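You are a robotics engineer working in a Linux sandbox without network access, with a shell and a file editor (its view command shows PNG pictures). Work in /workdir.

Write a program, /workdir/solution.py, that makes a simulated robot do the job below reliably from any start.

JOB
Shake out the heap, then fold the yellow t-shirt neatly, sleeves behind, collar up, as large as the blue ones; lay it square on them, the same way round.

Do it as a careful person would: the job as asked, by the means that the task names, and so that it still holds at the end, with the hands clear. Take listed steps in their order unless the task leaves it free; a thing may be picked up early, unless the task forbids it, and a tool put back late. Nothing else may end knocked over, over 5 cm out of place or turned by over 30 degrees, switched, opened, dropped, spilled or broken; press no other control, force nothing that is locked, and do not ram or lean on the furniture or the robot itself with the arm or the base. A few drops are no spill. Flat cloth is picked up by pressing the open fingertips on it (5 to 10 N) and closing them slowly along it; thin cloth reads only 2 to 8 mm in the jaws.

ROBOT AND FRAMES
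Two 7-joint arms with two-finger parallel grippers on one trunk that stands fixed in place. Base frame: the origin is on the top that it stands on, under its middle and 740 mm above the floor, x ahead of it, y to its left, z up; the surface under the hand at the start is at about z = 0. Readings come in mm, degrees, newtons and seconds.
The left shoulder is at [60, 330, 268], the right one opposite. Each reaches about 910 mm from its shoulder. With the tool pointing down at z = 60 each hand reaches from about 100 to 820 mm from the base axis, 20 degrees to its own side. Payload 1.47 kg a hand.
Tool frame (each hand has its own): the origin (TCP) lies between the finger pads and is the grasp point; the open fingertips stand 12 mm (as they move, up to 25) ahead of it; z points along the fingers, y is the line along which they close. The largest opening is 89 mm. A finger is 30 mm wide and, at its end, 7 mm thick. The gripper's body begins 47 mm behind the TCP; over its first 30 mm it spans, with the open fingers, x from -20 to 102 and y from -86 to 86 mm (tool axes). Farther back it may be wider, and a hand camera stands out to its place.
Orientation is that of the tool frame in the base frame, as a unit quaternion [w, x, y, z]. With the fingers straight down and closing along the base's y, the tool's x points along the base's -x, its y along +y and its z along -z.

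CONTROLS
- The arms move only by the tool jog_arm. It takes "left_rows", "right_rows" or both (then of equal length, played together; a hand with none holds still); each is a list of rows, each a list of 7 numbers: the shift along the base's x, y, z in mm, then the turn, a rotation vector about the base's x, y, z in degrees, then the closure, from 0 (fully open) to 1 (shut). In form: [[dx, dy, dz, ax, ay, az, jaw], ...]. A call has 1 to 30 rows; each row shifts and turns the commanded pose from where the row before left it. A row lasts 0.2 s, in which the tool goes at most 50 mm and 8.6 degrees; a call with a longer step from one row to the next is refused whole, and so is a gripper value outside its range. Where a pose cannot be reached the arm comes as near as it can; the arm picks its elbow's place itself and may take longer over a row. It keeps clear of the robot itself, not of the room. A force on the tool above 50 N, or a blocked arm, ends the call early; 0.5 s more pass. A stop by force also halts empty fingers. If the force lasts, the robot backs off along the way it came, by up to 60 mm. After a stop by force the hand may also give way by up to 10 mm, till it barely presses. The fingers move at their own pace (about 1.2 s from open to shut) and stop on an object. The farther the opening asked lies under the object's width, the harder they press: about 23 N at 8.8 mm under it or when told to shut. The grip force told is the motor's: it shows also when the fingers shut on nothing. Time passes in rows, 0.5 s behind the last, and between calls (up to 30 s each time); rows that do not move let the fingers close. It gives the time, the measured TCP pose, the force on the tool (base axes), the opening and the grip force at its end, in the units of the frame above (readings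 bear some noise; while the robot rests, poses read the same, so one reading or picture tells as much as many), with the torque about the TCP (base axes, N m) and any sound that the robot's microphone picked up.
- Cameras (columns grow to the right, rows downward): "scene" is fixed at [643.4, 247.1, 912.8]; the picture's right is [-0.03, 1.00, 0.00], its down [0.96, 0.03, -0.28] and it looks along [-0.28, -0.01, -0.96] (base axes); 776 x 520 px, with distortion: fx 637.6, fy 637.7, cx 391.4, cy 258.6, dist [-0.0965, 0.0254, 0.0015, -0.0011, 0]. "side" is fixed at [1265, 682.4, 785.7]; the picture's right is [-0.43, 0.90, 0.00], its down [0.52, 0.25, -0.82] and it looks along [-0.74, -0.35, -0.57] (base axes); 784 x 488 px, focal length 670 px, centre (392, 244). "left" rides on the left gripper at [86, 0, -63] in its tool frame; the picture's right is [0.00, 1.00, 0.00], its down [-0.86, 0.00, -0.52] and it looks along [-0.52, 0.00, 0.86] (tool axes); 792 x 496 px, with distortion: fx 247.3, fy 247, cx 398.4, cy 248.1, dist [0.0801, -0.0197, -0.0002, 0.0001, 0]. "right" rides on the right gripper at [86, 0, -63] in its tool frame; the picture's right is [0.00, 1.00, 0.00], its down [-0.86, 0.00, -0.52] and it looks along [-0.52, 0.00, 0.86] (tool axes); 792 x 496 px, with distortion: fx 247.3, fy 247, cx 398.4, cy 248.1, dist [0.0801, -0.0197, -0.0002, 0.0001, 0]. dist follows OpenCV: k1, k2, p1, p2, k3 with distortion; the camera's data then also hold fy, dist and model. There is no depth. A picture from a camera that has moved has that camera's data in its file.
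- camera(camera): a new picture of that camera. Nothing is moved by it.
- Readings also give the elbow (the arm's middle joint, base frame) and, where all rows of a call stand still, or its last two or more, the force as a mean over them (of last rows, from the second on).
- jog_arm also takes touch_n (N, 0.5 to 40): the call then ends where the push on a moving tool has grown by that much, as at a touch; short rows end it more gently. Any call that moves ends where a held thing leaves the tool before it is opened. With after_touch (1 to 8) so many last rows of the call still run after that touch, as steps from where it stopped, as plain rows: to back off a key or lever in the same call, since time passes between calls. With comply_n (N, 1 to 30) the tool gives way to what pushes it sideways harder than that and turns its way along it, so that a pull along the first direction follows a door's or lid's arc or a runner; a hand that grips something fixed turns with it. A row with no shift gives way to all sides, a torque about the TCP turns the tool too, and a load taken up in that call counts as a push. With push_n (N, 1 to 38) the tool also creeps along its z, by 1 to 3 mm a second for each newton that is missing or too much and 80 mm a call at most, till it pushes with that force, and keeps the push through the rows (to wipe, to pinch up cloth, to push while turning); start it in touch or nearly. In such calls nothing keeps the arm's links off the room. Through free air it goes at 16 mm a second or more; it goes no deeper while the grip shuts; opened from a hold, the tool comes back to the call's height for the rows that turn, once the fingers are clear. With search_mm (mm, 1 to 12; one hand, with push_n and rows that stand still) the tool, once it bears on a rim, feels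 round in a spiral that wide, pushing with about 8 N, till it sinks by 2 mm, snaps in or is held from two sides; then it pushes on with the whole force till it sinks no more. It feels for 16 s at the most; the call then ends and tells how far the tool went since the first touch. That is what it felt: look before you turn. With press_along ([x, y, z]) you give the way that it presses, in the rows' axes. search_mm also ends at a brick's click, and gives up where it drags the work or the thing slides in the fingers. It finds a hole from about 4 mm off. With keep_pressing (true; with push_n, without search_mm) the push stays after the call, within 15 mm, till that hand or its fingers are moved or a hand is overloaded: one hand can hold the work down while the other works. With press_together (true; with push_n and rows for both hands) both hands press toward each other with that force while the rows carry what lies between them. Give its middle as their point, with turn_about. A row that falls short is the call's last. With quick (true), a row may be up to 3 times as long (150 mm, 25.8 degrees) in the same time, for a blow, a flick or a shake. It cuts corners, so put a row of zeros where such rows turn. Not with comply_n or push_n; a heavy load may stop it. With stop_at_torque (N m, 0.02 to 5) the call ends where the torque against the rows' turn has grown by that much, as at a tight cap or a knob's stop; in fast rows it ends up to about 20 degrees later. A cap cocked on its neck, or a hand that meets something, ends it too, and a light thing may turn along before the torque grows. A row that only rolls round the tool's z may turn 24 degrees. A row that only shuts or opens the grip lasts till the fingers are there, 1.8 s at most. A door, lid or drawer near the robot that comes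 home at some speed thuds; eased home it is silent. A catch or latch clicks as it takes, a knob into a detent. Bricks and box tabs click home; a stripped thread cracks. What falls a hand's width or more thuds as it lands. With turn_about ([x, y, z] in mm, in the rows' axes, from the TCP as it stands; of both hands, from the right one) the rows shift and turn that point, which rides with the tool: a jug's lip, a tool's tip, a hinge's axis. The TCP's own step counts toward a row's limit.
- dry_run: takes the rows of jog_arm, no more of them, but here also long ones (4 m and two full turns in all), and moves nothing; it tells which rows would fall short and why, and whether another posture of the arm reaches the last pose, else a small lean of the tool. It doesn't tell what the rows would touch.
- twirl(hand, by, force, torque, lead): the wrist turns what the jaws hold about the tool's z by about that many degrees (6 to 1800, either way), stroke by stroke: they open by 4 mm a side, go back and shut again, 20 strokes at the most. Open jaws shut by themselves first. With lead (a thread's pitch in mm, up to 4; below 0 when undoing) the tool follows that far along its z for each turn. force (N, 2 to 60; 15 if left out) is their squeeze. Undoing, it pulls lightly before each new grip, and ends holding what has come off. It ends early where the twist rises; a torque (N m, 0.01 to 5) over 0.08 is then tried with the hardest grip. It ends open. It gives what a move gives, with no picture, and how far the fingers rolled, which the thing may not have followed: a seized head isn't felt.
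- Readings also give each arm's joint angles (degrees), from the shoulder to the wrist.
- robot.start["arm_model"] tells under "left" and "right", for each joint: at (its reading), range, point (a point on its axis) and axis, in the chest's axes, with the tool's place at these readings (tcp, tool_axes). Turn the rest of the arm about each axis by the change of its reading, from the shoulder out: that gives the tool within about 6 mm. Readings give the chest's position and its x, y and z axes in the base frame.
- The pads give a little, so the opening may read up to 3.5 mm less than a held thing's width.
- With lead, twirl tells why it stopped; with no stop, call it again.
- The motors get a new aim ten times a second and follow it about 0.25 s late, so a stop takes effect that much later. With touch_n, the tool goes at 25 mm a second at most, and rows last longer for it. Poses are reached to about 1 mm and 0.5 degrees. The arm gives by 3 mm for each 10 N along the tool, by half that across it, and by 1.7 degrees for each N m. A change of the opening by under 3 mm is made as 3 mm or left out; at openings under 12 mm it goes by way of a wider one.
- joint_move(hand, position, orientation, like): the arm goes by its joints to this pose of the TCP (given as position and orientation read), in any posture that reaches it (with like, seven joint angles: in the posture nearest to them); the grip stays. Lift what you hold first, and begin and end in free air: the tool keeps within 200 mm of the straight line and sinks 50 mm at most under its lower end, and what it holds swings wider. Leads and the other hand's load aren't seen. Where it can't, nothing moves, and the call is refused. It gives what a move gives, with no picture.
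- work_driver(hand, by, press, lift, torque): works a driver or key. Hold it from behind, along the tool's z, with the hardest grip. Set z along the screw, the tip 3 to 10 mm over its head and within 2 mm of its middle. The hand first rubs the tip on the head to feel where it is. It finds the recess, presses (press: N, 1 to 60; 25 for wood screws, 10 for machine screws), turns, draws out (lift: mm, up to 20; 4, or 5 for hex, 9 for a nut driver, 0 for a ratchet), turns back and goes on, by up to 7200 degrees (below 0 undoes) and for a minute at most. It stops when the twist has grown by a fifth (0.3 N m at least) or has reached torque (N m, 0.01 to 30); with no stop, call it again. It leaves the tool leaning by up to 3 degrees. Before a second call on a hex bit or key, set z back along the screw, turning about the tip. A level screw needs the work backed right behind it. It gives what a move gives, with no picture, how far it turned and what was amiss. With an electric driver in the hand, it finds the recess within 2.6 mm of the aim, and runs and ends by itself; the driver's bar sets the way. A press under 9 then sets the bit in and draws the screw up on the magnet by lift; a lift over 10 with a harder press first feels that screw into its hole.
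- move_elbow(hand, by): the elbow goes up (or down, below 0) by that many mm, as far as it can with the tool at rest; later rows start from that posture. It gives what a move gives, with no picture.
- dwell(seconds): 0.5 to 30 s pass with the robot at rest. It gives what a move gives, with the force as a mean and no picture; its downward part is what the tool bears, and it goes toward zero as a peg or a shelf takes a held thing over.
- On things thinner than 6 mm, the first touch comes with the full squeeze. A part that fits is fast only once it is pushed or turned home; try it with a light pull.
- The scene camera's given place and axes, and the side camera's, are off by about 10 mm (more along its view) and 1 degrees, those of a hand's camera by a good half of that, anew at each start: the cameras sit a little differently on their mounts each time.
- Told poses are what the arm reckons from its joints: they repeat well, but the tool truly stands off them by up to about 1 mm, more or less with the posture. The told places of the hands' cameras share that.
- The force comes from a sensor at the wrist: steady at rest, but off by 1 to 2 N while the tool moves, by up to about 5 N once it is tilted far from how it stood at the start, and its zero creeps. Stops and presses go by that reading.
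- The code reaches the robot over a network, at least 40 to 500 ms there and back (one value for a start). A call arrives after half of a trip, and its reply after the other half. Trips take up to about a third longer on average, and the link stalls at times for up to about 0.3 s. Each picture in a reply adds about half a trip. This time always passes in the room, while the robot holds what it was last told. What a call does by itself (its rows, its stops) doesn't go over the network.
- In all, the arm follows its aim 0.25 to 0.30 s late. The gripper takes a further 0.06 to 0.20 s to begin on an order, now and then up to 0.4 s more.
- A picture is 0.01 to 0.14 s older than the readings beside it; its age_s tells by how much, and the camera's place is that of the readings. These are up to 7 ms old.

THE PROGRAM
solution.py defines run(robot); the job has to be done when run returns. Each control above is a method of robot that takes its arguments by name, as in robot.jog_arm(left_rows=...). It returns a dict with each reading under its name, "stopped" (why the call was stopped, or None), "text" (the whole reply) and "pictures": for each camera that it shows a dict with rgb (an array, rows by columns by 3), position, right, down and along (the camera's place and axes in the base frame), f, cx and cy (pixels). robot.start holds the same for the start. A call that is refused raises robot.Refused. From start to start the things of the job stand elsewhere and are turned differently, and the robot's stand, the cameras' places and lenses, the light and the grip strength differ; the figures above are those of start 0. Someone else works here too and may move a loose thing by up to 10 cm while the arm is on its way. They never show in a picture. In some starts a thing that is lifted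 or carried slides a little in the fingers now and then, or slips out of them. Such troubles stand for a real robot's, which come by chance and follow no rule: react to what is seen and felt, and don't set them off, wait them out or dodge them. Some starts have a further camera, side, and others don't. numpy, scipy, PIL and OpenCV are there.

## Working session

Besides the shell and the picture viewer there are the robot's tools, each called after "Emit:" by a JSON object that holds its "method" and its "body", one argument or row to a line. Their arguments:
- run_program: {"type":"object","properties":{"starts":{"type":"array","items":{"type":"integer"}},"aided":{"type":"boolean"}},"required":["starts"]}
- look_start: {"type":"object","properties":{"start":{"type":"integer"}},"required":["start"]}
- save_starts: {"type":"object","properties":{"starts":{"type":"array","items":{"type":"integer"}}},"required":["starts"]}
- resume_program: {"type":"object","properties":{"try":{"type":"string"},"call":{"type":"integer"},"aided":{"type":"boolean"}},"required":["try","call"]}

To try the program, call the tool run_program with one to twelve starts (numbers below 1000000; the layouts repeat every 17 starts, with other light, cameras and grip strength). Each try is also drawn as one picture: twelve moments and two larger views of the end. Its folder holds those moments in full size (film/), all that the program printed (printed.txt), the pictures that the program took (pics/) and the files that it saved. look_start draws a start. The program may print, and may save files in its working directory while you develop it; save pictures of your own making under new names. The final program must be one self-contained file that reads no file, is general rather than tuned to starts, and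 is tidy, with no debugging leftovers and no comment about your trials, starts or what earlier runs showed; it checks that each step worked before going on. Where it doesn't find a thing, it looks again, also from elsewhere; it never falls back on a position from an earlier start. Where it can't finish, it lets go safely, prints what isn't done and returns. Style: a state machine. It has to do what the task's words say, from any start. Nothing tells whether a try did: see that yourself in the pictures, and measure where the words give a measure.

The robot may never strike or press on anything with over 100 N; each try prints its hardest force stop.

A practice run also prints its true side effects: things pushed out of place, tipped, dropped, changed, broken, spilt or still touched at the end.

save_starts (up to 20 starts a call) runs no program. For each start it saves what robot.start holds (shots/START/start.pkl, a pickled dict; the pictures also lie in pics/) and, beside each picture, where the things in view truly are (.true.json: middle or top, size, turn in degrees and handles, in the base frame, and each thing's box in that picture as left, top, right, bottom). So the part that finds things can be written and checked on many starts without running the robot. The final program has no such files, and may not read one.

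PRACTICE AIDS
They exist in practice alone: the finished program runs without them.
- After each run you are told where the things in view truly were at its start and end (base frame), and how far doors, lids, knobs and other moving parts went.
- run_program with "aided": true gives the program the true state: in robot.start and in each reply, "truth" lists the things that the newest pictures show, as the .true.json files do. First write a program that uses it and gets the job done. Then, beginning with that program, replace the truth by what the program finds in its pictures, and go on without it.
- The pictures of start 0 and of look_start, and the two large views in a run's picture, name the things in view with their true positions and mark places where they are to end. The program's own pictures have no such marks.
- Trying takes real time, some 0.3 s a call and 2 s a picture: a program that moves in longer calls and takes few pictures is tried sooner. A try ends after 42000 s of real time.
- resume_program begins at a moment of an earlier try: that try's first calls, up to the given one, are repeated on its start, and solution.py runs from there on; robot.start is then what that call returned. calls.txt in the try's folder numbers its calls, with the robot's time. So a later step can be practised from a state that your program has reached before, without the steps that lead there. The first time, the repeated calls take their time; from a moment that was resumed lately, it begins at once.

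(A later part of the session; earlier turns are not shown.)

```bash
cd /workdir; cat dev/gen.py dev/net.py dev/draw.py dev/fold1.py dev/foldtest.py
```

```text
"""states of the local cloth under a noisy oracle policy"""
from acts import *
import pickle,os
MESHES=[(18.5+.25*(i%10),i) for i in range(20)]
def make(mi,rng):
    U=rng.uniform
    return Cloth(*MESHES[mi],ell=U(11,16.5),mu=U(.3,.7),mug=U(.3,.6),th=U(2.6,3.3),soft=U(.05,.2),icm=U(.4,.6),damp=U(.3,1.2))
class Seen:
    def __init__(s,c):
        s.o,z,a,sums=mask_of(c); s.mask=z>0; s.area=s.mask.sum()*16.; s.q=heat(sums,4.); j,i=np.nonzero(s.mask); s.pts=np.c_[s.o[0]+4*i,s.o[1]+4*j,0*i]
        s.rim=s.pts[(ndi.distance_transform_edt(s.mask)<1.5)[j,i]]; s.best={}
        for k,nm in enumerate(TARGETS):
            for sg in(0,1): j,i=np.unravel_index(s.q[k,sg].argmax(),s.mask.shape); s.best[nm+str(sg)]=float(s.q[k,sg,j,i]),np.r_[s.o+[4*i,4*j],0]
    def inward(s,p): return un(s.pts[nrm(s.pts-p)<60].mean(0)-p+1e-6)
    def tip(s,d): p=s.rim[(s.rim@d).argmax()]; return p+22*s.inward(p)
PAIRS=[('A0','A1',1),('H0','H1',.9),('S0','S1',.6),('A0','S1',.6),('A1','S0',.6),('H0','S1',.5),('H1','S0',.5),('H0','A1',.5),('H1','A0',.5),('H0','S0',.45),('H1','S1',.45),('H0','A0',.45),('H1','A1',.45)]
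def choose(s,rng,last):
    r=rng.random(); B=s.best
    if r<.72:
        opts=[(w*min(B[a][0],B[b][0])*rng.uniform(.7,1.3),(a,b)) for a,b,w in PAIRS if nrm(B[a][1]-B[b][1])>170]
        opts+=[(.24*B[a][0]*rng.uniform(.7,1.3),(a,)) for a in B if a[0]!='N']
        v,names=max(opts)
        if v>.1: return '-'.join(names),[B[a][1]+np.r_[rng.normal(size=2)*7,0] for a in names]
        if last is not None: return 'trail',[s.tip(-last)]
    m=s.pts.mean(0); d=un(s.rim[(nrm(s.rim-m)*rng.uniform(.7,1.3,len(s.rim))).argmax()]-m)
    if r>.84:
        for _ in range(5):
            p=[s.tip(d),s.tip(hd(brg(d)+rng.uniform(70,290)))]
            if nrm(p[0]-p[1])>170: return 'tips',p
    return 'tip',[s.tip(d)]
def fold(c,rng):
    s=Seen(c); d=hd(rng.uniform(0,360)); p=[s.tip(d)] if rng.random()<.5 else [s.tip(hd(brg(d)+k)) for k in(-35,35)]
    h=Hands(c,p,[brg(s.inward(q)) for q in p]); L=rng.uniform(50,330)
    h.by(-d*L/2+UPv*L*rng.uniform(.25,.5),300); h.to((h.p-d*L/2)*[1,1,0]+20*UPv,300); h.release()
def run(seed,until):
    rng=np.random.default_rng(seed); os.makedirs('/workdir/data',exist_ok=True); f=open(f'/workdir/data/g{seed}.pkl','ab')
    while time.time()<until and not os.path.exists('/workdir/data/stop'):
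        mi=int(rng.integers(len(MESHES))); c=make(mi,rng); heap(c,rng); last=None; act=dict(kind='heap'); flats=0
        for k in range(9):
            c.set(c.x[:,:3]-np.r_[c.x[:,:2].mean(0),0]); s=Seen(c)
            if not np.isfinite(c.x).all() or s.area<15000: break
            pickle.dump(dict(mi=mi,k=k,x=c.x[:,:3].astype('f2'),area=s.area,cross=c.cross,best={a:b[0] for a,b in s.best.items()},par=(c.ell,c.mu,c.mug,c.th),**act),f); f.flush()
            if s.area>150000:
                flats+=1
                if rng.random()<.3: fold(c,rng); act=dict(kind='fold'); last=None; continue
                if flats>1 or rng.random()<.5: break
            if act['kind']=='fold' and rng.random()<.4: fold(c,rng); continue
            kind,p=choose(s,rng,last); shake=[None,'jerk','swing'][rng.integers(3)]; slip=rng.random()<.06
            def spy(h,a):
                if slip: c.drop(int(rng.integers(len(p))))
            sign=int(rng.choice([-1,1])); h=pick(c,p,[brg(s.inward(q))+rng.normal()*15 for q in p],rng,sign,shake,spy=spy,speed=rng.uniform(280,480))
            last=getattr(h,'ahead',None); act=dict(kind=kind,shake=shake,slip=slip,uv=h.uv,span=getattr(h,'span',0),hang=getattr(h,'hang',0),sign=sign,ahead=last,q=[s.best[a][0] for a in kind.split('-') if a in s.best])
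def load(pattern='g*'):
    import glob; out=[]
    for n in sorted(glob.glob(f'/workdir/data/{pattern}.pkl')):
        with open(n,'rb') as f:
            while True:
                try: out.append(pickle.load(f))
                except Exception: break
    return out
if __name__=='__main__': run(int(sys.argv[1]),time.time()+float(sys.argv[2]))
"""contour net: data and training"""
import sys; sys.path.insert(0,'/workdir/dev')
import gen,draw,pickle,time,os
from lib import *
CL={}
def cl(mi):
    if mi not in CL: CL[mi]=gen.Cloth(*gen.MESHES[mi])
    return CL[mi]
INSET=24.
def observe(c,x,rng,noise=1.):
    """outline as a chart would give it, and the maps for the labels"""
    x=np.array(x[:,:3],'f4'); m=(x[:,:2].min(0)+x[:,:2].max(0))/2; d=x[:,:2]-m
    for _ in range(2): x[:,:2]+=noise*rng.normal(size=2)*2.2*np.sin(d@rng.normal(size=2)/110+rng.uniform(0,6.3))[:,None]
    if rng.random()<.3*noise: x[:,:2]+=rng.normal(size=2)*5*np.tanh((d@heading(rng.uniform(0,360))[:2]-rng.normal()*130)/8)[:,None]/2
    x[:,2]*=1+noise*rng.uniform(-.2,.5)
    eye=np.r_[m+rng.normal(size=2)*130*noise,rng.uniform(330,700)]; step=3.; size=int(((x[:,:2].max(0)-x[:,:2].min(0)).max()+120)/step); o=m-size*step/2
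    z,a,b,cnt=draw.geometry(c,x,o,step,size,eye,4.); mask=cv2.GaussianBlur((z>0).astype('f4'),(0,0),rng.uniform(.6,1.3))+noise*.1*draw.blobs(rng,size,size//4)>rng.uniform(.35,.6)
    return Outline(Grid(np.r_[o,0],step),largest_patch(mask)),cnt
def labels(o,cnt):
    b=cv2.GaussianBlur(cnt,(0,0),7/o.grid.step); p=o.rim+INSET*o.inward; s=np.stack([o.grid.at(np.ascontiguousarray(b[...,k]),p) for k in range(4)],1)
    m=s/np.maximum(s[:,3:],1e-3); cover=np.clip((o.inside(p)-2)/8,0,1)
    q=np.array([[np.exp(-np.maximum(m[:,2]-2*(m[:,0]*u*sg+m[:,1]*v)+u*u+v*v-150,0)/(2*w*w))*cover for sg in(1,-1)] for (u,v),w in list(draw.TARGETS.values())[:3]])
    return np.c_[q.max(1).T,np.clip(np.abs(m[:,0])/262,0,1),np.clip(m[:,1]/473,0,1),np.clip((s[:,3]-2)/4,0,1)].astype('f4'),q
def sample(d,rng):
    x=d['x'].astype('f4')*[rng.choice([-1,1]),1,1]; x[:,:2]=x[:,:2]@(spin(np.array([0,0,rng.uniform(0,6.3)]))[:2,:2]*rng.uniform(.96,1.04)+rng.normal(size=(2,2))*.012)
    o,cnt=observe(cl(d['mi']),x,rng); return o.features().astype('f2'),labels(o,cnt)[0].astype('f2')
class Net:
    def __init__(s,F,W=40,dil=(1,3,9,20,2,6),out=6,seed=0):
        r=np.random.default_rng(seed); s.dil=dil; n=lambda *sh,k=1.:(r.normal(size=sh)*k/np.sqrt(sh[0])).astype('f4')
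        s.P=[n(F+1,W)]
        for d in dil: s.P+=[n(6,W),n(W+1,W,k=.6)]
        s.P+=[n(W+1,out,k=.2)]; s.P[-1][-1,:3]=-3; s.m=[0*p for p in s.P]; s.v=[0*p for p in s.P]; s.t=0
    def forward(s,X,lens,keep=False):
        P=s.P; st=np.r_[0,np.cumsum(lens)[:-1]]; s0=np.repeat(st,lens); L=np.repeat(lens,lens); i=np.arange(len(X))-s0
        h=np.maximum(X@P[0][:-1]+P[0][-1],0); mem=[h]
        for k,d in enumerate(s.dil):
            D,Wt=P[1+2*k],P[2+2*k]; idx=[s0+(i+j*d)%L for j in(-2,-1,0,1,2)]; taps=[h if j==2 else h.take(idx[j],0) for j in range(5)]
            mean=np.add.reduceat(h,st)/lens[:,None].astype('f4'); g=np.repeat(mean*D[5],lens,0)
            for j in range(5): g+=taps[j]*D[j]
            a=np.maximum(g@Wt[:-1]+Wt[-1],0); h=h+a-0*a if False else h+a; mem.append((idx,taps,mean,g,a))
        y=h@P[-1][:-1]+P[-1][-1]
        if keep: s.mem=X,lens,st,mem,h
        return 1/(1+np.exp(-np.clip(y,-20,20)))
    def backward(s,dy,lr,wd=.02):
        X,lens,st,mem,h=s.mem; P=s.P; G=[None]*len(P); lin=lambda x,d:np.r_[x.T@d,d.sum(0)[None]]
        G[-1]=lin(h,dy); dh=dy@P[-1][:-1].T
        for k in range(len(s.dil))[::-1]:
            idx,taps,mean,g,a=mem[k+1]; D,Wt=P[1+2*k],P[2+2*k]; da=dh*(a>0); G[2+2*k]=lin(g,da); dg=da@Wt[:-1].T; sg=np.add.reduceat(dg,st)
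            G[1+2*k]=np.array([np.einsum('nw,nw->w',t,dg) for t in taps]+[(sg*mean).sum(0)]); dh=dh+np.repeat(sg*D[5]/lens[:,None].astype('f4'),lens,0)
            for j in range(5): dh+=(dg if j==2 else dg.take(idx[4-j],0))*D[j]
        G[0]=lin(X,dh*(mem[0]>0)); s.t+=1
        for p,g,m,v in zip(P,G,s.m,s.v):
            m+=.1*(g-m); v+=.01*(g*g-v); p-=lr*(m/(1-.9**s.t)/(np.sqrt(v/(1-.99**s.t))+1e-8)+wd*p)
    def __call__(s,o): f=o.features(); return s.forward(f,np.array([len(f)]))
WT=np.array([3,2,2,.5,.7,.4],'f4')
def pack(items): return np.concatenate([a for a,_ in items]).astype('f4'),np.concatenate([b for _,b in items]).astype('f4'),np.array([len(a) for a,_ in items])
def score(net,val):
    X,Y,lens=pack(val); p=net.forward(X,lens); e=np.cumsum(lens); out=[]
    for k in range(3):
        r=np.array([(Y[b-n:b,k][p[b-n:b,k].argmax()],Y[b-n:b,k].max()) for b,n in zip(e,lens)]); out.append(r[:,0].sum()/r[:,1].sum())
    return round(float((-(Y*np.log(p+1e-6)+(1-Y)*np.log(1-p+1e-6))*WT).sum(1).mean()),4),np.round(out,3).tolist()
def train(name,seconds,W=40,dil=(1,3,9,20,2,6),init=None,lr=4e-3,reuse=8):
    rng=np.random.default_rng(1); D=gen.load(); val=[sample(d,rng) for d in D[:400]]; D=D[400:]; buf=[sample(D[rng.integers(len(D))],rng) for _ in range(300)]
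    net=pickle.load(open(init,'rb')) if init else Net(buf[0][0].shape[1],W,dil); t0=tl=time.time(); n=0; print('params',sum(p.size for p in net.P),len(D),flush=True)
    while time.time()<t0+seconds:
        for _ in range(24//reuse):
            it=sample(D[rng.integers(len(D))],rng)
            if len(buf)<9000: buf.append(it)
            else: buf[rng.integers(len(buf))]=it
        X,Y,lens=pack([buf[i] for i in rng.integers(len(buf),size=24)]); p=net.forward(X,lens,True); f=(time.time()-t0)/seconds
        net.backward((p-Y)*WT/len(X),np.float32(lr*min(1,n/200+.02)*(.02+.98*(1+np.cos(np.pi*min(f,1)))/2))); n+=1
        if time.time()>tl+max(seconds/15,20) or f>.999:
            tl=time.time(); D=gen.load()[400:]; net.mem=None; print(n,len(D),score(net,val),flush=True); pickle.dump(net,open(f'/workdir/data/{name}.net','wb'))
    net.mem=None; pickle.dump(net,open(f'/workdir/data/{name}.net','wb')); print('end',n,score(net,val))
"""pictures of the local cloth as they come out on a chart"""
from cloth import *
import scipy.sparse as sp
from scipy import ndimage as ndi
@jit
def raster(P:'V',A:'V',B:'V',tri:'I',nt:'i',zb:'F',oa:'V',ob:'V',cnt:'V',size:'i'):
    top=float(size-1)
    for t in range(nt):
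        e=t*4
        a=tri[e]
        b=tri[e+1]
        c=tri[e+2]
        pa=P[a]
        e1=P[b]-pa
        e2=P[c]-pa
        det=X(e1)*Y(e2)-Y(e1)*X(e2)
        if abs(det)<1e-6:
            continue
        lo=floor(max(min(min(pa,P[b]),P[c]),-1.))+1.
        hi=floor(min(max(max(pa,P[b]),P[c]),top))+1.
        flag=EW*(float(tri[e+3])*2.)
        if det>0.:
            flag+=EW
        det=1./det
        for j in range(int(Y(lo)),int(Y(hi))):
            dy=float(j)-Y(pa)
            for i in range(int(X(lo)),int(X(hi))):
                dx=float(i)-X(pa)
                u=(dx*Y(e2)-dy*X(e2))*det
                v=(dy*X(e1)-dx*Y(e1))*det
                s=1.-u-v
                if min(min(u,v),s)>=0.:
                    k=j*size+i
                    q=A[a]*s+A[b]*u+A[c]*v
                    cnt[k]+=q+EZ*dot(q,q)+EW
                    z=Z(pa+e1*u+e2*v)
                    if z>zb[k]:
                        zb[k]=z
                        oa[k]=q+flag
                        ob[k]=B[a]*s+B[b]*u+B[c]*v
def subdivide(c):
    """Loop subdivision as a sparse matrix, rims and seams as creases; panels get their own vertices"""
    if hasattr(c,'sub'): return c.sub
    n=c.n; T=c.tri; rows=[]; mid={}; nb=[[] for _ in range(n)]; cr=[[] for _ in range(n)]
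    for (a,b),o in c.E.items():
        crease=len(o)==1 or T[o[0][1],3]!=T[o[1][1],3]; k=mid[a,b]=mid[b,a]=n+len(mid)//2; nb[a].append(b); nb[b].append(a)
        if crease: rows+=[(k,a,.5),(k,b,.5)]; cr[a].append(b); cr[b].append(a)
        else: rows+=[(k,a,.42),(k,b,.42),(k,o[0][0],.08),(k,o[1][0],.08)]
    for i in range(n):
        if len(cr[i])>2: rows.append((i,i,1))
        else: o=cr[i] or nb[i]; w=.17 if cr[i] else .25; rows+=[(i,i,1-w)]+[(i,j,w/len(o)) for j in o]
    r=np.array(rows); S=sp.csr_matrix((r[:,2],(r[:,0].astype(int),r[:,1].astype(int))))
    t=np.array([q for a,b,d,f in T for q in((a,mid[a,b],mid[a,d],f),(b,mid[b,d],mid[a,b],f),(d,mid[a,d],mid[b,d],f),(mid[a,b],mid[b,d],mid[a,d],f))])
    key,inv=np.unique(t[:,:3]*2+t[:,3:],return_inverse=True); t[:,:3]=inv.reshape(-1,3); S=S[key//2].astype('f4')
    A=np.zeros((S.shape[0],4),'f4'); A[:,:2]=S@c.uv; c.sub=S,np.ascontiguousarray(t,'i4'),A; return c.sub
def textures():
    """maps over (x+280, y+10) for back and front: stitching, ribs, hem band, seam"""
    out=[]
    for front in(0,1):
        def dist(*lines):
            im=np.ones((1000,1120),'u1')
            for l in lines:
                for s in(1,-1): cv2.polylines(im,[((np.array(l)*[s,1]+[280,10])*2).round().astype('i4')],False,0,1)
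            return cv2.distanceTransform(im,cv2.DIST_L2,5)[::2,::2]/2
        t=np.linspace(0,1,20)[:,None]; arm=dist((1-t)**2*SHO+2*t*(1-t)*np.array([122,345])+t*t*PIT)
        hem=dist([(0,0),HEM],[CUFF,TIP]); neck=dist(neckline(front)); seam=dist([HEM,PIT,CUFF],[TIP,SHO,HPS]); g=lambda d,w:np.exp(-(d/w)**2/2)
        yy,xx=np.mgrid[-10:490,-280:280]; ribs=np.sin(np.arctan2(xx,(505 if front else 600)-yy)*(68 if front else 125))*(neck<15)
        out.append(np.stack([g(hem-13.5,1.3),g(arm,1.1)+.8*g(arm-5.5,1.),g(neck-15,1.3)+.7*g(neck-21,1.)+.45*(ribs+.3*(neck<15)),g(seam,1.3)+.6*g(seam-5.5,1.),hem<13.5,np.minimum(np.minimum(hem,neck),9)/9],-1).astype('f4'))
    return np.concatenate(out)
TEX=textures(); TEXA,TEXB=np.ascontiguousarray(TEX[...,:4]),np.ascontiguousarray(TEX[...,4:])
def geometry(c,x,origin,step,size,eye=None,plane=0.):
    """origin: place of pixel (0,0); columns along x, rows along y. Gives height, (u,v,.,2*front+outside), normal, layers"""
    S,t,A=subdivide(c); P=np.zeros((S.shape[0],4),'f4'); P[:,:3]=S@x[:,:3].astype('f4'); N=np.zeros_like(P); normals(P,t,len(t),N,len(P))
    if eye is not None: P[:,:2]=eye[:2]+(P[:,:2]-eye[:2])*((eye[2]-plane)/np.maximum(eye[2]-P[:,2:3],20))
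    P[:,:2]=(P[:,:2]-origin[:2])/step+1e-3
    z=np.full((size,size),-1,'f4'); a,b,cnt=np.zeros((3,size,size,4),'f4'); raster(P,A,N,t,len(t),z,a,b,cnt,size)
    return z,a,b,cnt
def blobs(rng,size,k): return cv2.resize(rng.normal(size=(k,k)).astype('f4'),(size,size),interpolation=cv2.INTER_CUBIC)
def shade(z,a,b,step,rng):
    """linear brightness of the cloth (about 1 on flat cloth) and of the table"""
    U=rng.uniform; size=len(z); mask=z>0; z=np.maximum(z,0); flag=a[...,3]; front=flag>1.5; outer=flag-2*front>.5
    m=np.stack([a[...,0]+280,a[...,1]+10+500*front],-1).astype('f4'); t=cv2.remap(TEXA,m,None,cv2.INTER_LINEAR); t2=cv2.remap(TEXB,m,None,cv2.INTER_LINEAR)
    k=U(.22,.55); alb=1-np.minimum(t@(k*U(.7,1.3,4)*[.9,1,1,.8]).astype('f4'),.7); alb*=1-(~outer)*(U(0,.15)+U(.15,.45)*t2[...,0])
    n=b[...,:3]*np.where(outer,1,-1).astype('f4')[...,None]; n[...,0]+=blobs(rng,size,40)*U(0,.05); n[...,1]+=blobs(rng,size,40)*U(0,.05); n/=np.sqrt((n*n).sum(-1,keepdims=True))+1e-6; n[~mask]=(0,0,1)
    ao=np.zeros_like(z); zz=z+mask*U(0,3)
    for sig,w in((2.2,.25),(5,.3),(12,.3),(28,.2)): ao+=w*U(.5,1.6)*np.clip((cv2.GaussianBlur(zz,(0,0),max(sig/step,.5))-zz)/sig,0,1.2)
    ao=np.exp(-ao*U(1.5,4.5)); lum=(.45+.55*np.abs(n[...,2]))*ao*U(.3,.8); tot=0.
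    for _ in range(rng.integers(1,4)):
        an,el,w=U(0,6.3),U(.7,1.5),U(.1,.5); L=np.array([np.cos(an)*np.cos(el),np.sin(an)*np.cos(el),np.sin(el)],'f4'); sh=np.zeros_like(z)
        for d in(3,7,13,22):
            sh=np.maximum(sh,cv2.warpAffine(z,np.array([[1,0,-d*np.cos(an)/step],[0,1,-d*np.sin(an)/step]]),(size,size))-z-d*np.tan(el)-U(0,2))
        sh=cv2.GaussianBlur(np.clip(sh/3,0,1),(0,0),U(1.5,4)/step); lit=1-np.clip((blobs(rng,size,rng.integers(4,10))-U(.2,1.8))*U(1,5),0,1)
        lum=lum+w*np.maximum(n@L,0)*(1-sh)*lit*(.5+.5*ao)
    lum=lum/np.median(lum[mask]) if mask.any() else lum
    return (lum*np.where(mask,alb,1)).astype('f4')
def picture(c,x,origin,step,size,rng,eye=None):
    z,a,b,cnt=geometry(c,x,origin,step,size,eye); lum=shade(z,a,b,step,rng)**(1/2.2)
    return np.clip(lum[...,None]*np.where((z>0)[...,None],[150,122,32],[118,111,92]),0,255).astype('u1')
def top(c,x=None,half=330,step=2.,marks=True,centre=None,seed=0):
    """as chart_picture shows it: x up, y left; BGR"""
    x=c.x if x is None else x; o=((x[:,:2].min(0)+x[:,:2].max(0))/2 if centre is None else np.array(centre)[:2])-half; size=int(2*half/step)
    im=np.ascontiguousarray(picture(c,x,o,step,size,np.random.default_rng(seed))[...,::-1].transpose(1,0,2)[::-1,::-1])
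    for k,i in c.marks.items() if marks else():
        q=(x[i,:2]-o)/step; p=(int(size-1-q[1]),int(size-1-q[0])); cv2.circle(im,p,2,(255,0,0),-1); cv2.putText(im,k,(p[0]+3,p[1]-3),0,.35,(255,255,255),1)
    return im
def sideview(c,az=0,x=None,half=330,step=2.):
    x=(c.x if x is None else x)[:,:3]; a=np.radians(az); m=(x.min(0)+x.max(0))/2; d=x-m
    return top(c,np.c_[d[:,2],d[:,1]*np.cos(a)-d[:,0]*np.sin(a),-(d[:,0]*np.cos(a)+d[:,1]*np.sin(a))+300].astype('f4'),half,step)
def sheet(ims,cols,out='/tmp/m.jpg'):
    ims=list(ims)
    while len(ims)%cols: ims.append(ims[0]*0)
    cv2.imwrite(out,np.vstack([np.hstack(ims[i:i+cols]) for i in range(0,len(ims),cols)]),[cv2.IMWRITE_JPEG_QUALITY,90])

TARGETS={'H':((152,20),30),'S':((232,330),38),'A':((136,408),32),'N':((30,450),45)}
def heat(sums,step):
    """how good a grip each pixel is for each target, for both sides: (4,2,size,size)"""
    b=cv2.GaussianBlur(sums,(0,0),7/step); n=np.maximum(b[...,3],1e-3); m=b/n[...,None]; cover=np.clip((cv2.GaussianBlur((sums[...,3]>0).astype('f4'),(0,0),7/step)-.45)*2.5,0,1)
    return np.array([[np.exp(-np.maximum(m[...,2]-2*(m[...,0]*u*sg+m[...,1]*v)+u*u+v*v-150,0)/(2*w*w))*cover for sg in(1,-1)] for (u,v),w in TARGETS.values()])
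from foldtest import *
def one(c,u,v,s,F,lift=.7,out=None):
    h=Edge(c,[P(s*u,v)],[90-90*s if out is None else out],depth=30); arc(h,[P(s*(2*F-u),v)],z=16,lift=lift); h.release()
def seen(c,uv,inset,s):
    i=nrm(c.uv*[-1,1]-np.array(uv)*[s,1]).argmin(); p=c.x[i,:3].astype(float); j=nrm(c.uv*[-1,1]-(np.array(uv)+inset)*[s,1]).argmin(); q=c.x[j,:3].astype(float); return p,q
def again(c,uv,inset,s,F):
    p,q=seen(c,uv,inset,s); h=Edge(c,[q],[brg(p-q)],depth=30); u,v=np.array(uv)+inset; arc(h,[P(s*(2*F-u),v)],z=16,lift=.7); h.release()
F=104
def a(c,s): one(c,215,335,s,F); again(c,(170,20),(-28,0),s,F)
def b(c,s): one(c,142,20,s,F); again(c,(243,335),(-28,0),s,F)
def d(c,s): one(c,142,130,s,F); again(c,(243,335),(-28,0),s,F)
def e(c,s): one(c,215,335,s,F); again(c,(170,80),(-28,0),s,F)
def two(c,s): h=Edge(c,[P(s*142,20),P(s*215,335)],[90-90*s]*2,depth=30); arc(h,[P(s*(2*F-142),20),P(s*(2*F-215),335)],z=16,lift=.7); h.release()
ims=[]
for way in(a,b,d,e,two):
    for kw in KW:
        c=Cloth(15,th=2.4,soft=.1,**kw); c.flat(face=-1); c.settle()
        for s in(1,-1): way(c,s); ims.append(top(c,marks=False,half=270,step=2.5))
        half(c); ims.append(top(c,marks=False,half=270,step=2.5)); print(way.__name__,size(c))
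sheet(ims,6)
from acts import *
from scipy.spatial.transform import Rotation as Ro
class Edge(Hands):
    """edge grips: points are the inner fingertips, a the outward bearing; the held strip turns up by tilt"""
    def __init__(s,c,points,outs,tilt=70,depth=40,floor=0):
        s.c=c; s.p=np.array([[p[0],p[1],0.] for p in points]); s.a=np.array(outs,float); s.sq=0.
        for k,(p,a) in enumerate(zip(s.p,s.a)):
            z=c.layers(p)[0]; p[2]=(z[0]+floor)/2 if len(z) else 3; R=down(a); got=set()
            for u in(-11,0,11):
                for v in np.arange(3,depth,9): got|={int(c.tri[j,w.argmax()]) for zz,j,w in zip(*c.layers(p+R[:,0]*u+R[:,1]*v))}
            i=np.array(sorted(got)); L=(c.x[i,:3]-p)@R; c.pins[k]=[i,L,L,0]
        c.weights(); s.f=[s.p.copy(),s.p.copy()]; s.to(s.p+UPv*4,T=.5,sq=tilt)
    def tick(s):
        s.f[0]+=(s.p-s.f[0])*.38; s.f[1]+=(s.f[0]-s.f[1])*.38
        s.c.advance(s.DT,{k:(s.f[1][k],Ro.from_rotvec(np.cross(hd(s.a[k]),UPv)*np.radians(s.sq)).as_matrix()@down(s.a[k]),0) for k in range(len(s.p))})
    def release(s):
        s.rest(.3)
        for k in range(len(s.p)): s.c.drop(k)
        s.c.settle(1.)
def arc(h,ends,lift=.85,n=8,speed=250,z=12,tilt=130):
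    p0=h.p.copy(); ends=np.array([[e[0],e[1],z] for e in ends],float); r=nrm((ends-p0)[:,:2])[:,None]/2; t0=h.sq
    for t in np.arange(1,n+1)/n:
        s=(1-np.cos(np.pi*t))/2; h.to(p0+s*(ends-p0)+UPv*r*lift*min(np.sin(np.pi*t),1.15*2*min(s,1-s)+.25)*(t<1),speed,sq=t0+s*(tilt-t0))
def P(u,v): return np.array([u,v-236,0.])
T=lambda c,**k:top(c,marks=False,half=200,step=1.6,**k)
def sides(c,F=108,ims=None):
    for s in(1,-1):
        h=Edge(c,[P(s*142,20),P(s*215,335)],[90-90*s]*2,depth=30); arc(h,[P(s*(2*F-142),20),P(s*(2*F-215),335)],z=16,lift=.7); h.release()
        if ims is not None: ims.append(top(c,marks=False,half=250,step=2))
def half(c,ims=None):
    h=Edge(c,[P(s*72,425) for s in(1,-1)],[90,90]); arc(h,[P(s*72,42) for s in(1,-1)],z=24,lift=.8); h.release()
    if ims is not None: ims.append(T(c))
def size(c):
    o,z,a,_=mask_of(c,2.); r=cv2.minAreaRect(cv2.findNonZero((z>0).astype('u1'))); return np.round(np.array(r[1])*2).tolist(),round(float((z>0).sum()/r[1][0]/r[1][1]),2),np.percentile(z[z>0],[50,98]).round().tolist()
def packet(kw,ims=None):
    c=Cloth(15,th=2.4,soft=.1,**kw); c.flat(face=-1); c.settle(); sides(c,108,ims); half(c,ims); x=c.x[:,:3]; x0=x-(x.min(0)+x.max(0))/2*[1,1,0]; c.set(x0); return c,x0
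KW=(dict(ell=11,mu=.6),dict(ell=15,mu=.4))
if __name__=='__main__':
  ims=[]
  for kw in KW:
    c,x0=packet(kw,ims); print(size(c)); lo,hi=x0.min(0),x0.max(0)
    for name,p,d,L in(('fold',[0,hi[1]-32],hd(90),210),('fcorner',[hi[0]-30,hi[1]-30],hd(48),280),('ccorner',[hi[0]-38,lo[1]+40],hd(-50),280)):
        for mode in('hang','drag','low','over'):
            c.set(x0); c.boxes([(d*480,np.eye(3),[95,110,29],12)]); h=Edge(c,[p],[brg(d)]); e=h.p[0]*[1,1,0]+d*480
            if mode=='hang':
                h.by(-d*L*.4+UPv*L*.7,250).to(h.p*[1,1,0]+UPv*(L+70),250).to(e-d*(L-20)+UPv*(L+70),250).rest(.6)
                h.by(-UPv*45,150).to(e-d*L*.4+UPv*(41+L*.6),200).to(e+UPv*62,200)
            elif mode=='drag': h.by(UPv*15,100).to(e-d*(L+120)+UPv*25,200).to(e-d*(L+20)+UPv*110,200).to(e-d*120+UPv*100,200).to(e+UPv*62,200)
            elif mode=='low': h.by(UPv*8,100).to(e-d*(L+80)+UPv*20,200).to(e-d*(L+20)+UPv*65,200).to(e+UPv*58,200)
            else: h.by(UPv*15,100).to(e-d*(L+120)+UPv*25,200).to(e-d*(L+20)+UPv*110,200).to(e+d*15+UPv*100,200).to(e-d*5+UPv*55,200)
            h.release(); c.boxes([]); print(name,mode,size(c)); ims.append(T(c))
  sheet(ims,5)
```

View /workdir/start0/pics/000_scene.png

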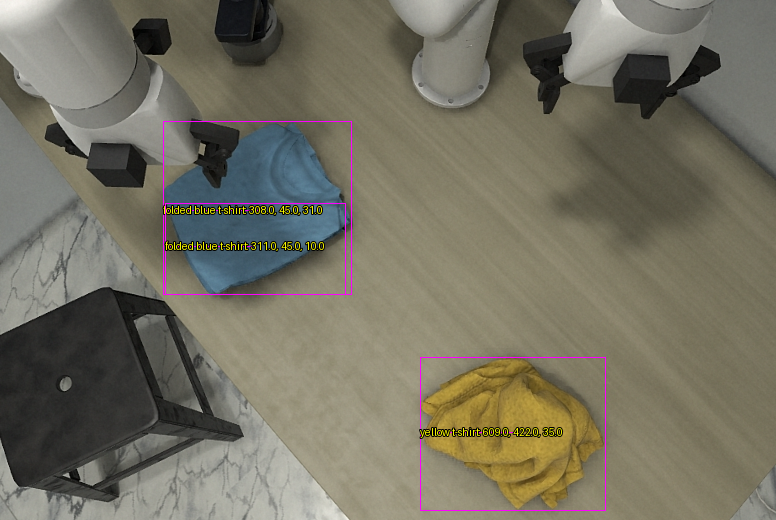

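View /workdir/start0/pics/000_side.png

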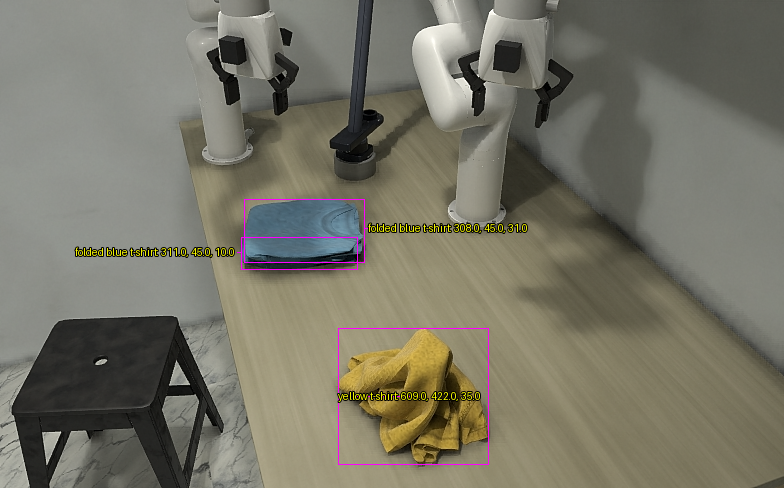

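```bash
cd /workdir; time python dev/spots.py 0 1 8 14 15 16 5 2 9
```

```text
0 t 4 best 54.0 [263. 362.   0.] 348.0 [ 6.8 28.5  5.4] tow 5.8 right [-1 -1] {}
1 t 4 best 54.2 [517.6 234.8   0. ] 72.0 [ 2.6  0.9 40. ] tow 10.7 left [-1  1] {}
8 t 4 best 55.5 [496.4 213.5   0. ] 72.0 [ 2.   0.3 40. ] tow 12.4 left [-1  1] {}
14 t 4 best 49.1 [ 102.5 -236.9    0. ] 48.0 [ 3.2 27.   5.2] tow 7.0 right [-1 -1] {}
15 t 3 best 60.0 [ -69.3 -581.2   -0. ] 84.0 [45.  45.3 80.1] tow 125.2 right [-1 -1] {}
16 t 4 best 51.2 [ 555.1 -123.7    0. ] 144.0 [2.5 0.  2.3] tow 1445.0 left [-1 -1] {}
5 t 4 best 36.8 [ 533.9 -145.     0. ] 144.0 [0.9 0.2 3.8] tow 20.1 left [-1 -1] {}
2 t 4 best 26.3 [577.7 -19.1   0. ] 204.0 [0.2 0.4 2.8] tow 19.4 left [-1 -1] {120: 30, 132: 29, 144: 29, 156: 32, 168: 32, 180: 34, 192: 27, 204: 26, 216: 28}
9 t 4 best 30.5 [589.  -16.3   0. ] 204.0 [0.2 0.5 2.8] tow 25.0 left [-1 -1] {108: 33, 120: 32, 132: 32, 144: 33, 192: 32, 204: 30, 216: 30}
real	0m34.757s
user	0m32.767s
sys	0m1.523s
```

View /tmp/m.jpg

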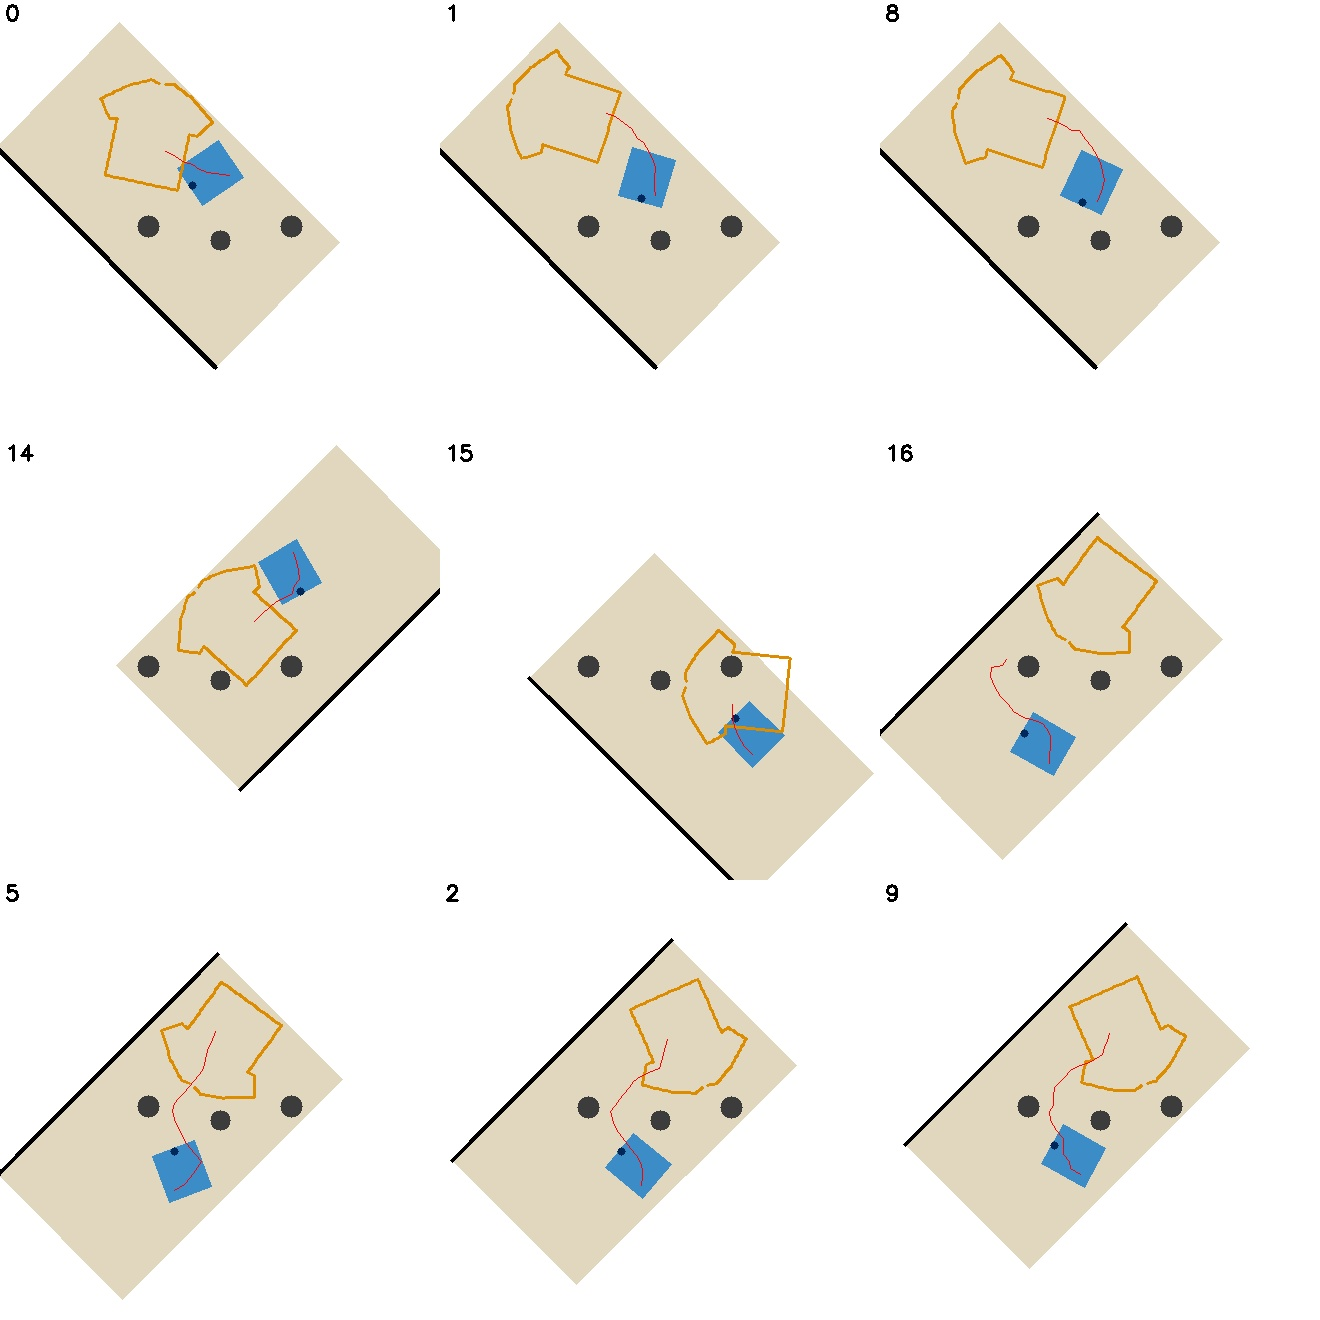

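```bash
cd /workdir; cat > /tmp/e1.py <<'EOF'
import sys; sys.path.insert(0,'/workdir/dev')
from ed import edit
edit('src/b_arm.py',
('''        radius, z = norm(away[..., :2]), positions[..., 2]
        lean = np.clip((z - 200) * 0.22, 0, 75) * np.clip((radius - 220) / 250, 0, 1)
        lean = np.maximum(lean, np.clip((np.hypot(radius, 0.5 * z) - 660) * 0.27, 0, 70))
        return tool_down(yaws, lean, bearing(away))

    def rough_cost(self, hand, positions, yaws):
        """The strain of many paths (paths, keys, 3), judged by their key points alone."""
        flat = positions.reshape(-1, 3)
        q, miss = self.arms[hand].postures(flat, self.easy_frames(hand, flat, yaws.ravel()), self.rng, 0)
        return self.strain(hand, q, miss).reshape(positions.shape[:2]).max(1)
''','''        return tool_down(yaws, easy_lean(away), bearing(away))
'''),
('''        """Tool frames for these points: down, but leant outward where the point is high or far."""
''',''),
('''class Planner:
''','''def easy_lean(away):
    """How far the tool had best lean outward at points this far from its arm's foot: more where high or far."""
    radius, z = norm(away[..., :2]), away[..., 2]
    return np.maximum(np.clip((z - 200) * 0.22, 0, 75) * np.clip((radius - 220) / 250, 0, 1),
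                      np.clip((np.hypot(radius, 0.5 * z) - 660) * 0.27, 0, 70))


class Planner:
'''))
edit('src/e_moves.py',
('''            radius, z = norm(away[:, :2]), away[:, 2]
            lean = np.maximum(np.clip((z - 200) * 0.22, 0, 75) * np.clip((radius - 220) / 250, 0, 1),
                              np.clip((np.hypot(radius, 0.5 * z) - 660) * 0.27, 0, 70)) + extra
            lean = np.where(z < 100, np.clip(lean, -30, 30), np.minimum(lean, 90))
''','''            low = away[:, 2] < 100
            lean = np.minimum(easy_lean(away) + extra, np.where(low, STEEPEST, 90))
'''),
("(lean / np.where(z < 100, 25, 70)) ** 2","(lean / np.where(low, 25, 70)) ** 2"),
("HOVER = 105.0\n","HOVER = 105.0\nSTEEPEST = 54.0             # the most that the tool may lean in a pinch\n"),
("    LINE = np.arange(-950, 951, 50.0)","    LINE = np.arange(-960, 961, 40.0)"),
("index = [(x - self.LINE[0]) / 50, (y - self.LINE[0]) / 50,","index = [(x - self.LINE[0]) / 40, (y - self.LINE[0]) / 40,"),
('''        return ndi.map_coordinates(self.costs, np.reshape(index, (3, -1)), order=1, mode="nearest").reshape(x.shape)
''','''        return ndi.map_coordinates(self.costs, np.reshape(index, (3, -1)), order=1, mode="nearest").reshape(x.shape)

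    def bones(self, points):
        """Roughly where the arm is, from the upper arm to the gripper, with its hand at these points."""
        away, shoulder = points - self.base, self.base + 268 * UP
        lean = np.radians(easy_lean(away))[:, None]
        back = np.cos(lean) * UP - np.sin(lean) * unit(away * [1, 1, 0])
        wrist = points + 272 * back
        span = wrist - shoulder
        rise = np.sqrt(np.maximum(345 ** 2 - norm(span) ** 2 / 4, 0))[:, None]
        elbow = shoulder + 0.46 * span + rise * unit(UP - unit(span) * unit(span)[:, 2:])
        return np.stack([(shoulder + elbow) / 2, elbow, (2 * elbow + wrist) / 3, (elbow + 2 * wrist) / 3, wrist,
                         points + 170 * back, points + 70 * back], 1)
'''),
('''        """How hard it is for the two hands to be at these points at once, without the arms crossing."""
        shares = np.linspace(0.3, 1, 4)[:, None]
        arms = [self.bases[hand][:2] + shares * (points - self.bases[hand])[..., None, :2]
                for hand, points in zip(HANDS, (left, right))]
        gap = norm(arms[0][..., :, None, :] - arms[1][..., None, :, :])
        gap[..., -1, -1] += 60
        return (self.reach["left"].cost(left) + self.reach["right"].cost(right)
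                + (np.maximum(190 - gap.min((-1, -2)), 0) / 25) ** 2)
''','''        """How hard it is for the two hands to be at these points at once, without the arms meeting."""
        cost = self.reach["left"].cost(left) + self.reach["right"].cost(right)
        near = cost < 40
        gap = sphere_gaps(self.reach["left"].bones(left[near]), 0, self.reach["right"].bones(right[near]), 0).min(1)
        cost[near] += (np.maximum(175 - gap, 0) / 20) ** 2
        return cost
'''),
('''        """The two yaws of the tool that close the jaws across the edge, the easier first."""
        radial = bearing(self.held - base)
        turn = wrap(2 * (bearing(self.outward) + 90 - radial)) / 2
        return [radial + turn, radial + turn - np.copysign(180, turn)]

    def keys(self, yaw):
        return [Key(self.middle + UP * HOVER, yaw, 12, 35, self.play + 10), Key(self.middle, yaw, 0, 30, self.play)]
''','''        """The tool's yaws that close the jaws across the edge, the easier first. A tool that has to lean
        far must close across its lean instead, so that both fingers touch."""
        radial = bearing(self.held - base)
        turn = wrap(2 * (bearing(self.outward) + 90 - radial)) / 2
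        allowed = np.interp(easy_lean(self.middle - base), [3, 15, 35], [90, 45, 12])
        if allowed < 90:
            return [radial + np.clip(turn, -allowed, allowed)]
        return [radial + turn, radial + turn - np.copysign(180, turn)]

    def keys(self, yaw, base):
        pitch = min(24 + easy_lean(self.middle - base), STEEPEST)
        return [Key(self.middle + UP * HOVER, yaw, 12, pitch + 10, self.play + 10), Key(self.middle, yaw, 0, pitch, self.play)]
'''),
('''    def free(self, points):
        """How far the points lie from the walls, the table's edges, the robot's feet and the pile."""
        gaps = [norm((points - post)[..., :2]) - radius - 12 for post, radius in self.posts]
        return np.minimum.reduce(gaps + [self.room.on_table(points), self.room.pile.outside(points)])
''','''    def free(self, points, overlap=0.0):
        """How far the points lie from the walls and the robot's feet, and from the table's edges and the pile,
        which they may overlap by so much."""
        gaps = [norm((points - post)[..., :2]) - radius - 12 for post, radius in self.posts]
        return np.minimum.reduce(gaps + [self.room.from_walls(points), self.room.on_table(points) + 0.7 * overlap,
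                                         self.room.pile.outside(points) + overlap])
'''))
edit('src/f_plans.py',
('''def fold_keys(grip, target, yaw):''','''def fold_keys(grip, target, yaw, base):'''),
('''    keys = [Key(place, yaw, 8, 35, 15, (lean, back))
            for place, lean in zip(fold_path(grip.held, target), (0, 0, 6, 14, 22, 26))]
    return grip.keys(yaw) + keys + [Key(target + STROKE * ahead + 3 * UP, yaw, 8, 35, 15, (26, back)),
                                    Key(target + STROKE * ahead + HOVER * UP, yaw, 25, 35, 25, (10, back))]
''','''    beyond = target + STROKE * ahead
    keys = grip.keys(yaw, base)
    for place, lean in zip([*fold_path(grip.held, target), beyond + 3 * UP, beyond + HOVER * UP], (0, 0, 6, 14, 22, 26, 26, 10)):
        forced = easy_lean(place - base)
        keys.append(Key(place, yaw, 8 + forced + 0.15 * place[2], 35 + forced, 15, (lean * max(1 - forced / 25, 0), back)))
    return keys
'''),
('''        cramped = (np.maximum(25 - handler.free(frames.at(pattern()[::3])), 0) / 14) ** 2
''','''        outline = pattern()[::3]
        gaps = handler.free(frames.at(outline), np.maximum(np.abs(outline[:, 0]) - 135, 0))
        cramped = (np.maximum(25 - gaps, 0) / 14) ** 2 + (np.maximum(25 - handler.free(frames.at(outline)), 0) / 50) ** 2
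'''))
EOF
python /tmp/e1.py; cat >> dev/spots.py <<'EOF'
EOF
python - <<'EOF'
import sys; sys.path.insert(0,'/workdir/dev')
from ed import edit
edit('dev/spots.py',("        cv2.putText(im,str(i)","""        for (held,tg),out in zip([side_fold(f,s,104) for s in(1,-1)]+[half_fold(f,234)],(f.side,-f.side,f.up)):
            o=S.fold_cost(held,tg).argmin(); G={hd:Grip(held[j^o],out) for j,hd in enumerate(HANDS)}; t=time.time()
            c=h.plan({hd:fold_keys(G[hd],tg[j^o],G[hd].yaws(h.bases[hd])[0],h.bases[hd]) for j,hd in enumerate(HANDS)})
            print('    ',o,c and {hd:(round(x.strain,1),round(np.degrees(np.arccos(-x.frames[1][2,2])))) for hd,x in c.items()},'%.1f s'%(time.time()-t))
        cv2.putText(im,str(i)"""))
EOF
time python dev/spots.py 0 1 8 11 14 15 16 5 2
```

```text
0 t 6 best 20.3 [220.6 362.    0. ] 348.0 [4.4 4.9 1.8] tow 4.4 right [-1 -1] {0: 24, 312: 34, 324: 26, 336: 20, 348: 20}
     1 {'left': (np.float64(0.0), 5), 'right': (np.float64(2.1), 1)} 0.5 s
     1 {'left': (np.float64(0.0), 1), 'right': (np.float64(0.4), 45)} 0.4 s
     1 {'left': (np.float64(3.1), 19), 'right': (np.float64(0.3), 30)} 0.8 s
1 t 7 best 49.9 [581.2 171.1   0. ] 120.0 [5.4 1.5 6.1] tow 33.6 left [-1 -1] {}
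     1 {'left': (np.float64(0.4), 18), 'right': (np.float64(0.0), 46)} 0.4 s
     1 {'left': (np.float64(0.3), 23), 'right': (np.float64(4.0), 0)} 0.6 s
     0 {'left': (np.float64(0.7), 17), 'right': (np.float64(0.3), 50)} 0.6 s
8 t 6 best 37.7 [199.4 383.3   0. ] 336.0 [6.5 5.4 2.9] tow 27.1 left [-1 -1] {}
     0 {'left': (np.float64(2.3), 23), 'right': (np.float64(0.1), 24)} 0.5 s
     1 {'left': (np.float64(0.0), 7), 'right': (np.float64(0.0), 45)} 0.3 s
     1 None 0.5 s
11 t 6 best 25.6 [263.  404.5   0. ] 336.0 [4.9 7.7 1. ] tow 6.1 left [-1 -1] {0: 33, 324: 31, 336: 25, 348: 25}
     1 {'left': (np.float64(0.5), 1), 'right': (np.float64(0.5), 1)} 0.3 s
     1 {'left': (np.float64(0.0), 2), 'right': (np.float64(8.5), 51)} 0.6 s
     1 {'left': (np.float64(1.0), 24), 'right': (np.float64(0.0), 23)} 0.7 s
14 t 6 best 35.6 [ 208.6 -300.5    0. ] 60.0 [4.2 2.9 3.8] tow 14.2 right [-1 -1] {}
     1 {'left': (np.float64(0.0), 3), 'right': (np.float64(4.0), 1)} 0.5 s
     1 {'left': (np.float64(0.0), 2), 'right': (np.float64(0.6), 24)} 0.5 s
     1 None 0.5 s
15 t 6 best 60.0 [ -69.3 -581.2   -0. ] 84.0 [40.7 44.5 75.2] tow 125.2 right [-1 -1] {}
     1 None 0.4 s
     0 None 0.4 s
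     0 None 0.5 s
16 t 6 best 45.9 [ 236.9 -229.8    0. ] 60.0 [0.  1.8 2.8] tow 894.2 left [-1  1] {}
     1 {'left': (np.float64(0.3), 1), 'right': (np.float64(0.0), 8)} 0.3 s
     1 {'left': (np.float64(0.1), 13), 'right': (np.float64(0.0), 12)} 0.3 s
     1 None 0.5 s
5 t 6 best 27.5 [533.9  67.2   0. ] 216.0 [1.5 0.  2.4] tow 19.4 left [-1 -1] {72: 34, 144: 34, 156: 34, 192: 33, 204: 27, 216: 27, 228: 32}
     0 {'left': (np.float64(0.1), 16), 'right': (np.float64(0.1), 11)} 0.3 s
     0 {'left': (np.float64(0.0), 0), 'right': (np.float64(0.0), 7)} 0.3 s
     0 None 0.5 s
2 t 6 best 20.6 [577.7 -19.1   0. ] 204.0 [0.1 0.4 2.4] tow 15.9 left [-1 -1] {48: 34, 60: 32, 72: 30, 84: 31, 96: 27, 108: 24, 120: 23, 132: 24, 144: 24, 156: 21, 168: 22, 180: 22, 192: 21, 204: 20, 216: 20, 228: 22, 240: 25, 252: 29}
     0 {'left': (np.float64(0.0), 14), 'right': (np.float64(0.0), 6)} 0.3 s
     0 {'left': (np.float64(0.0), 16), 'right': (np.float64(0.0), 9)} 0.3 s
     0 None 0.5 s
real	1m8.728s
user	1m3.627s
sys	0m4.113s
```

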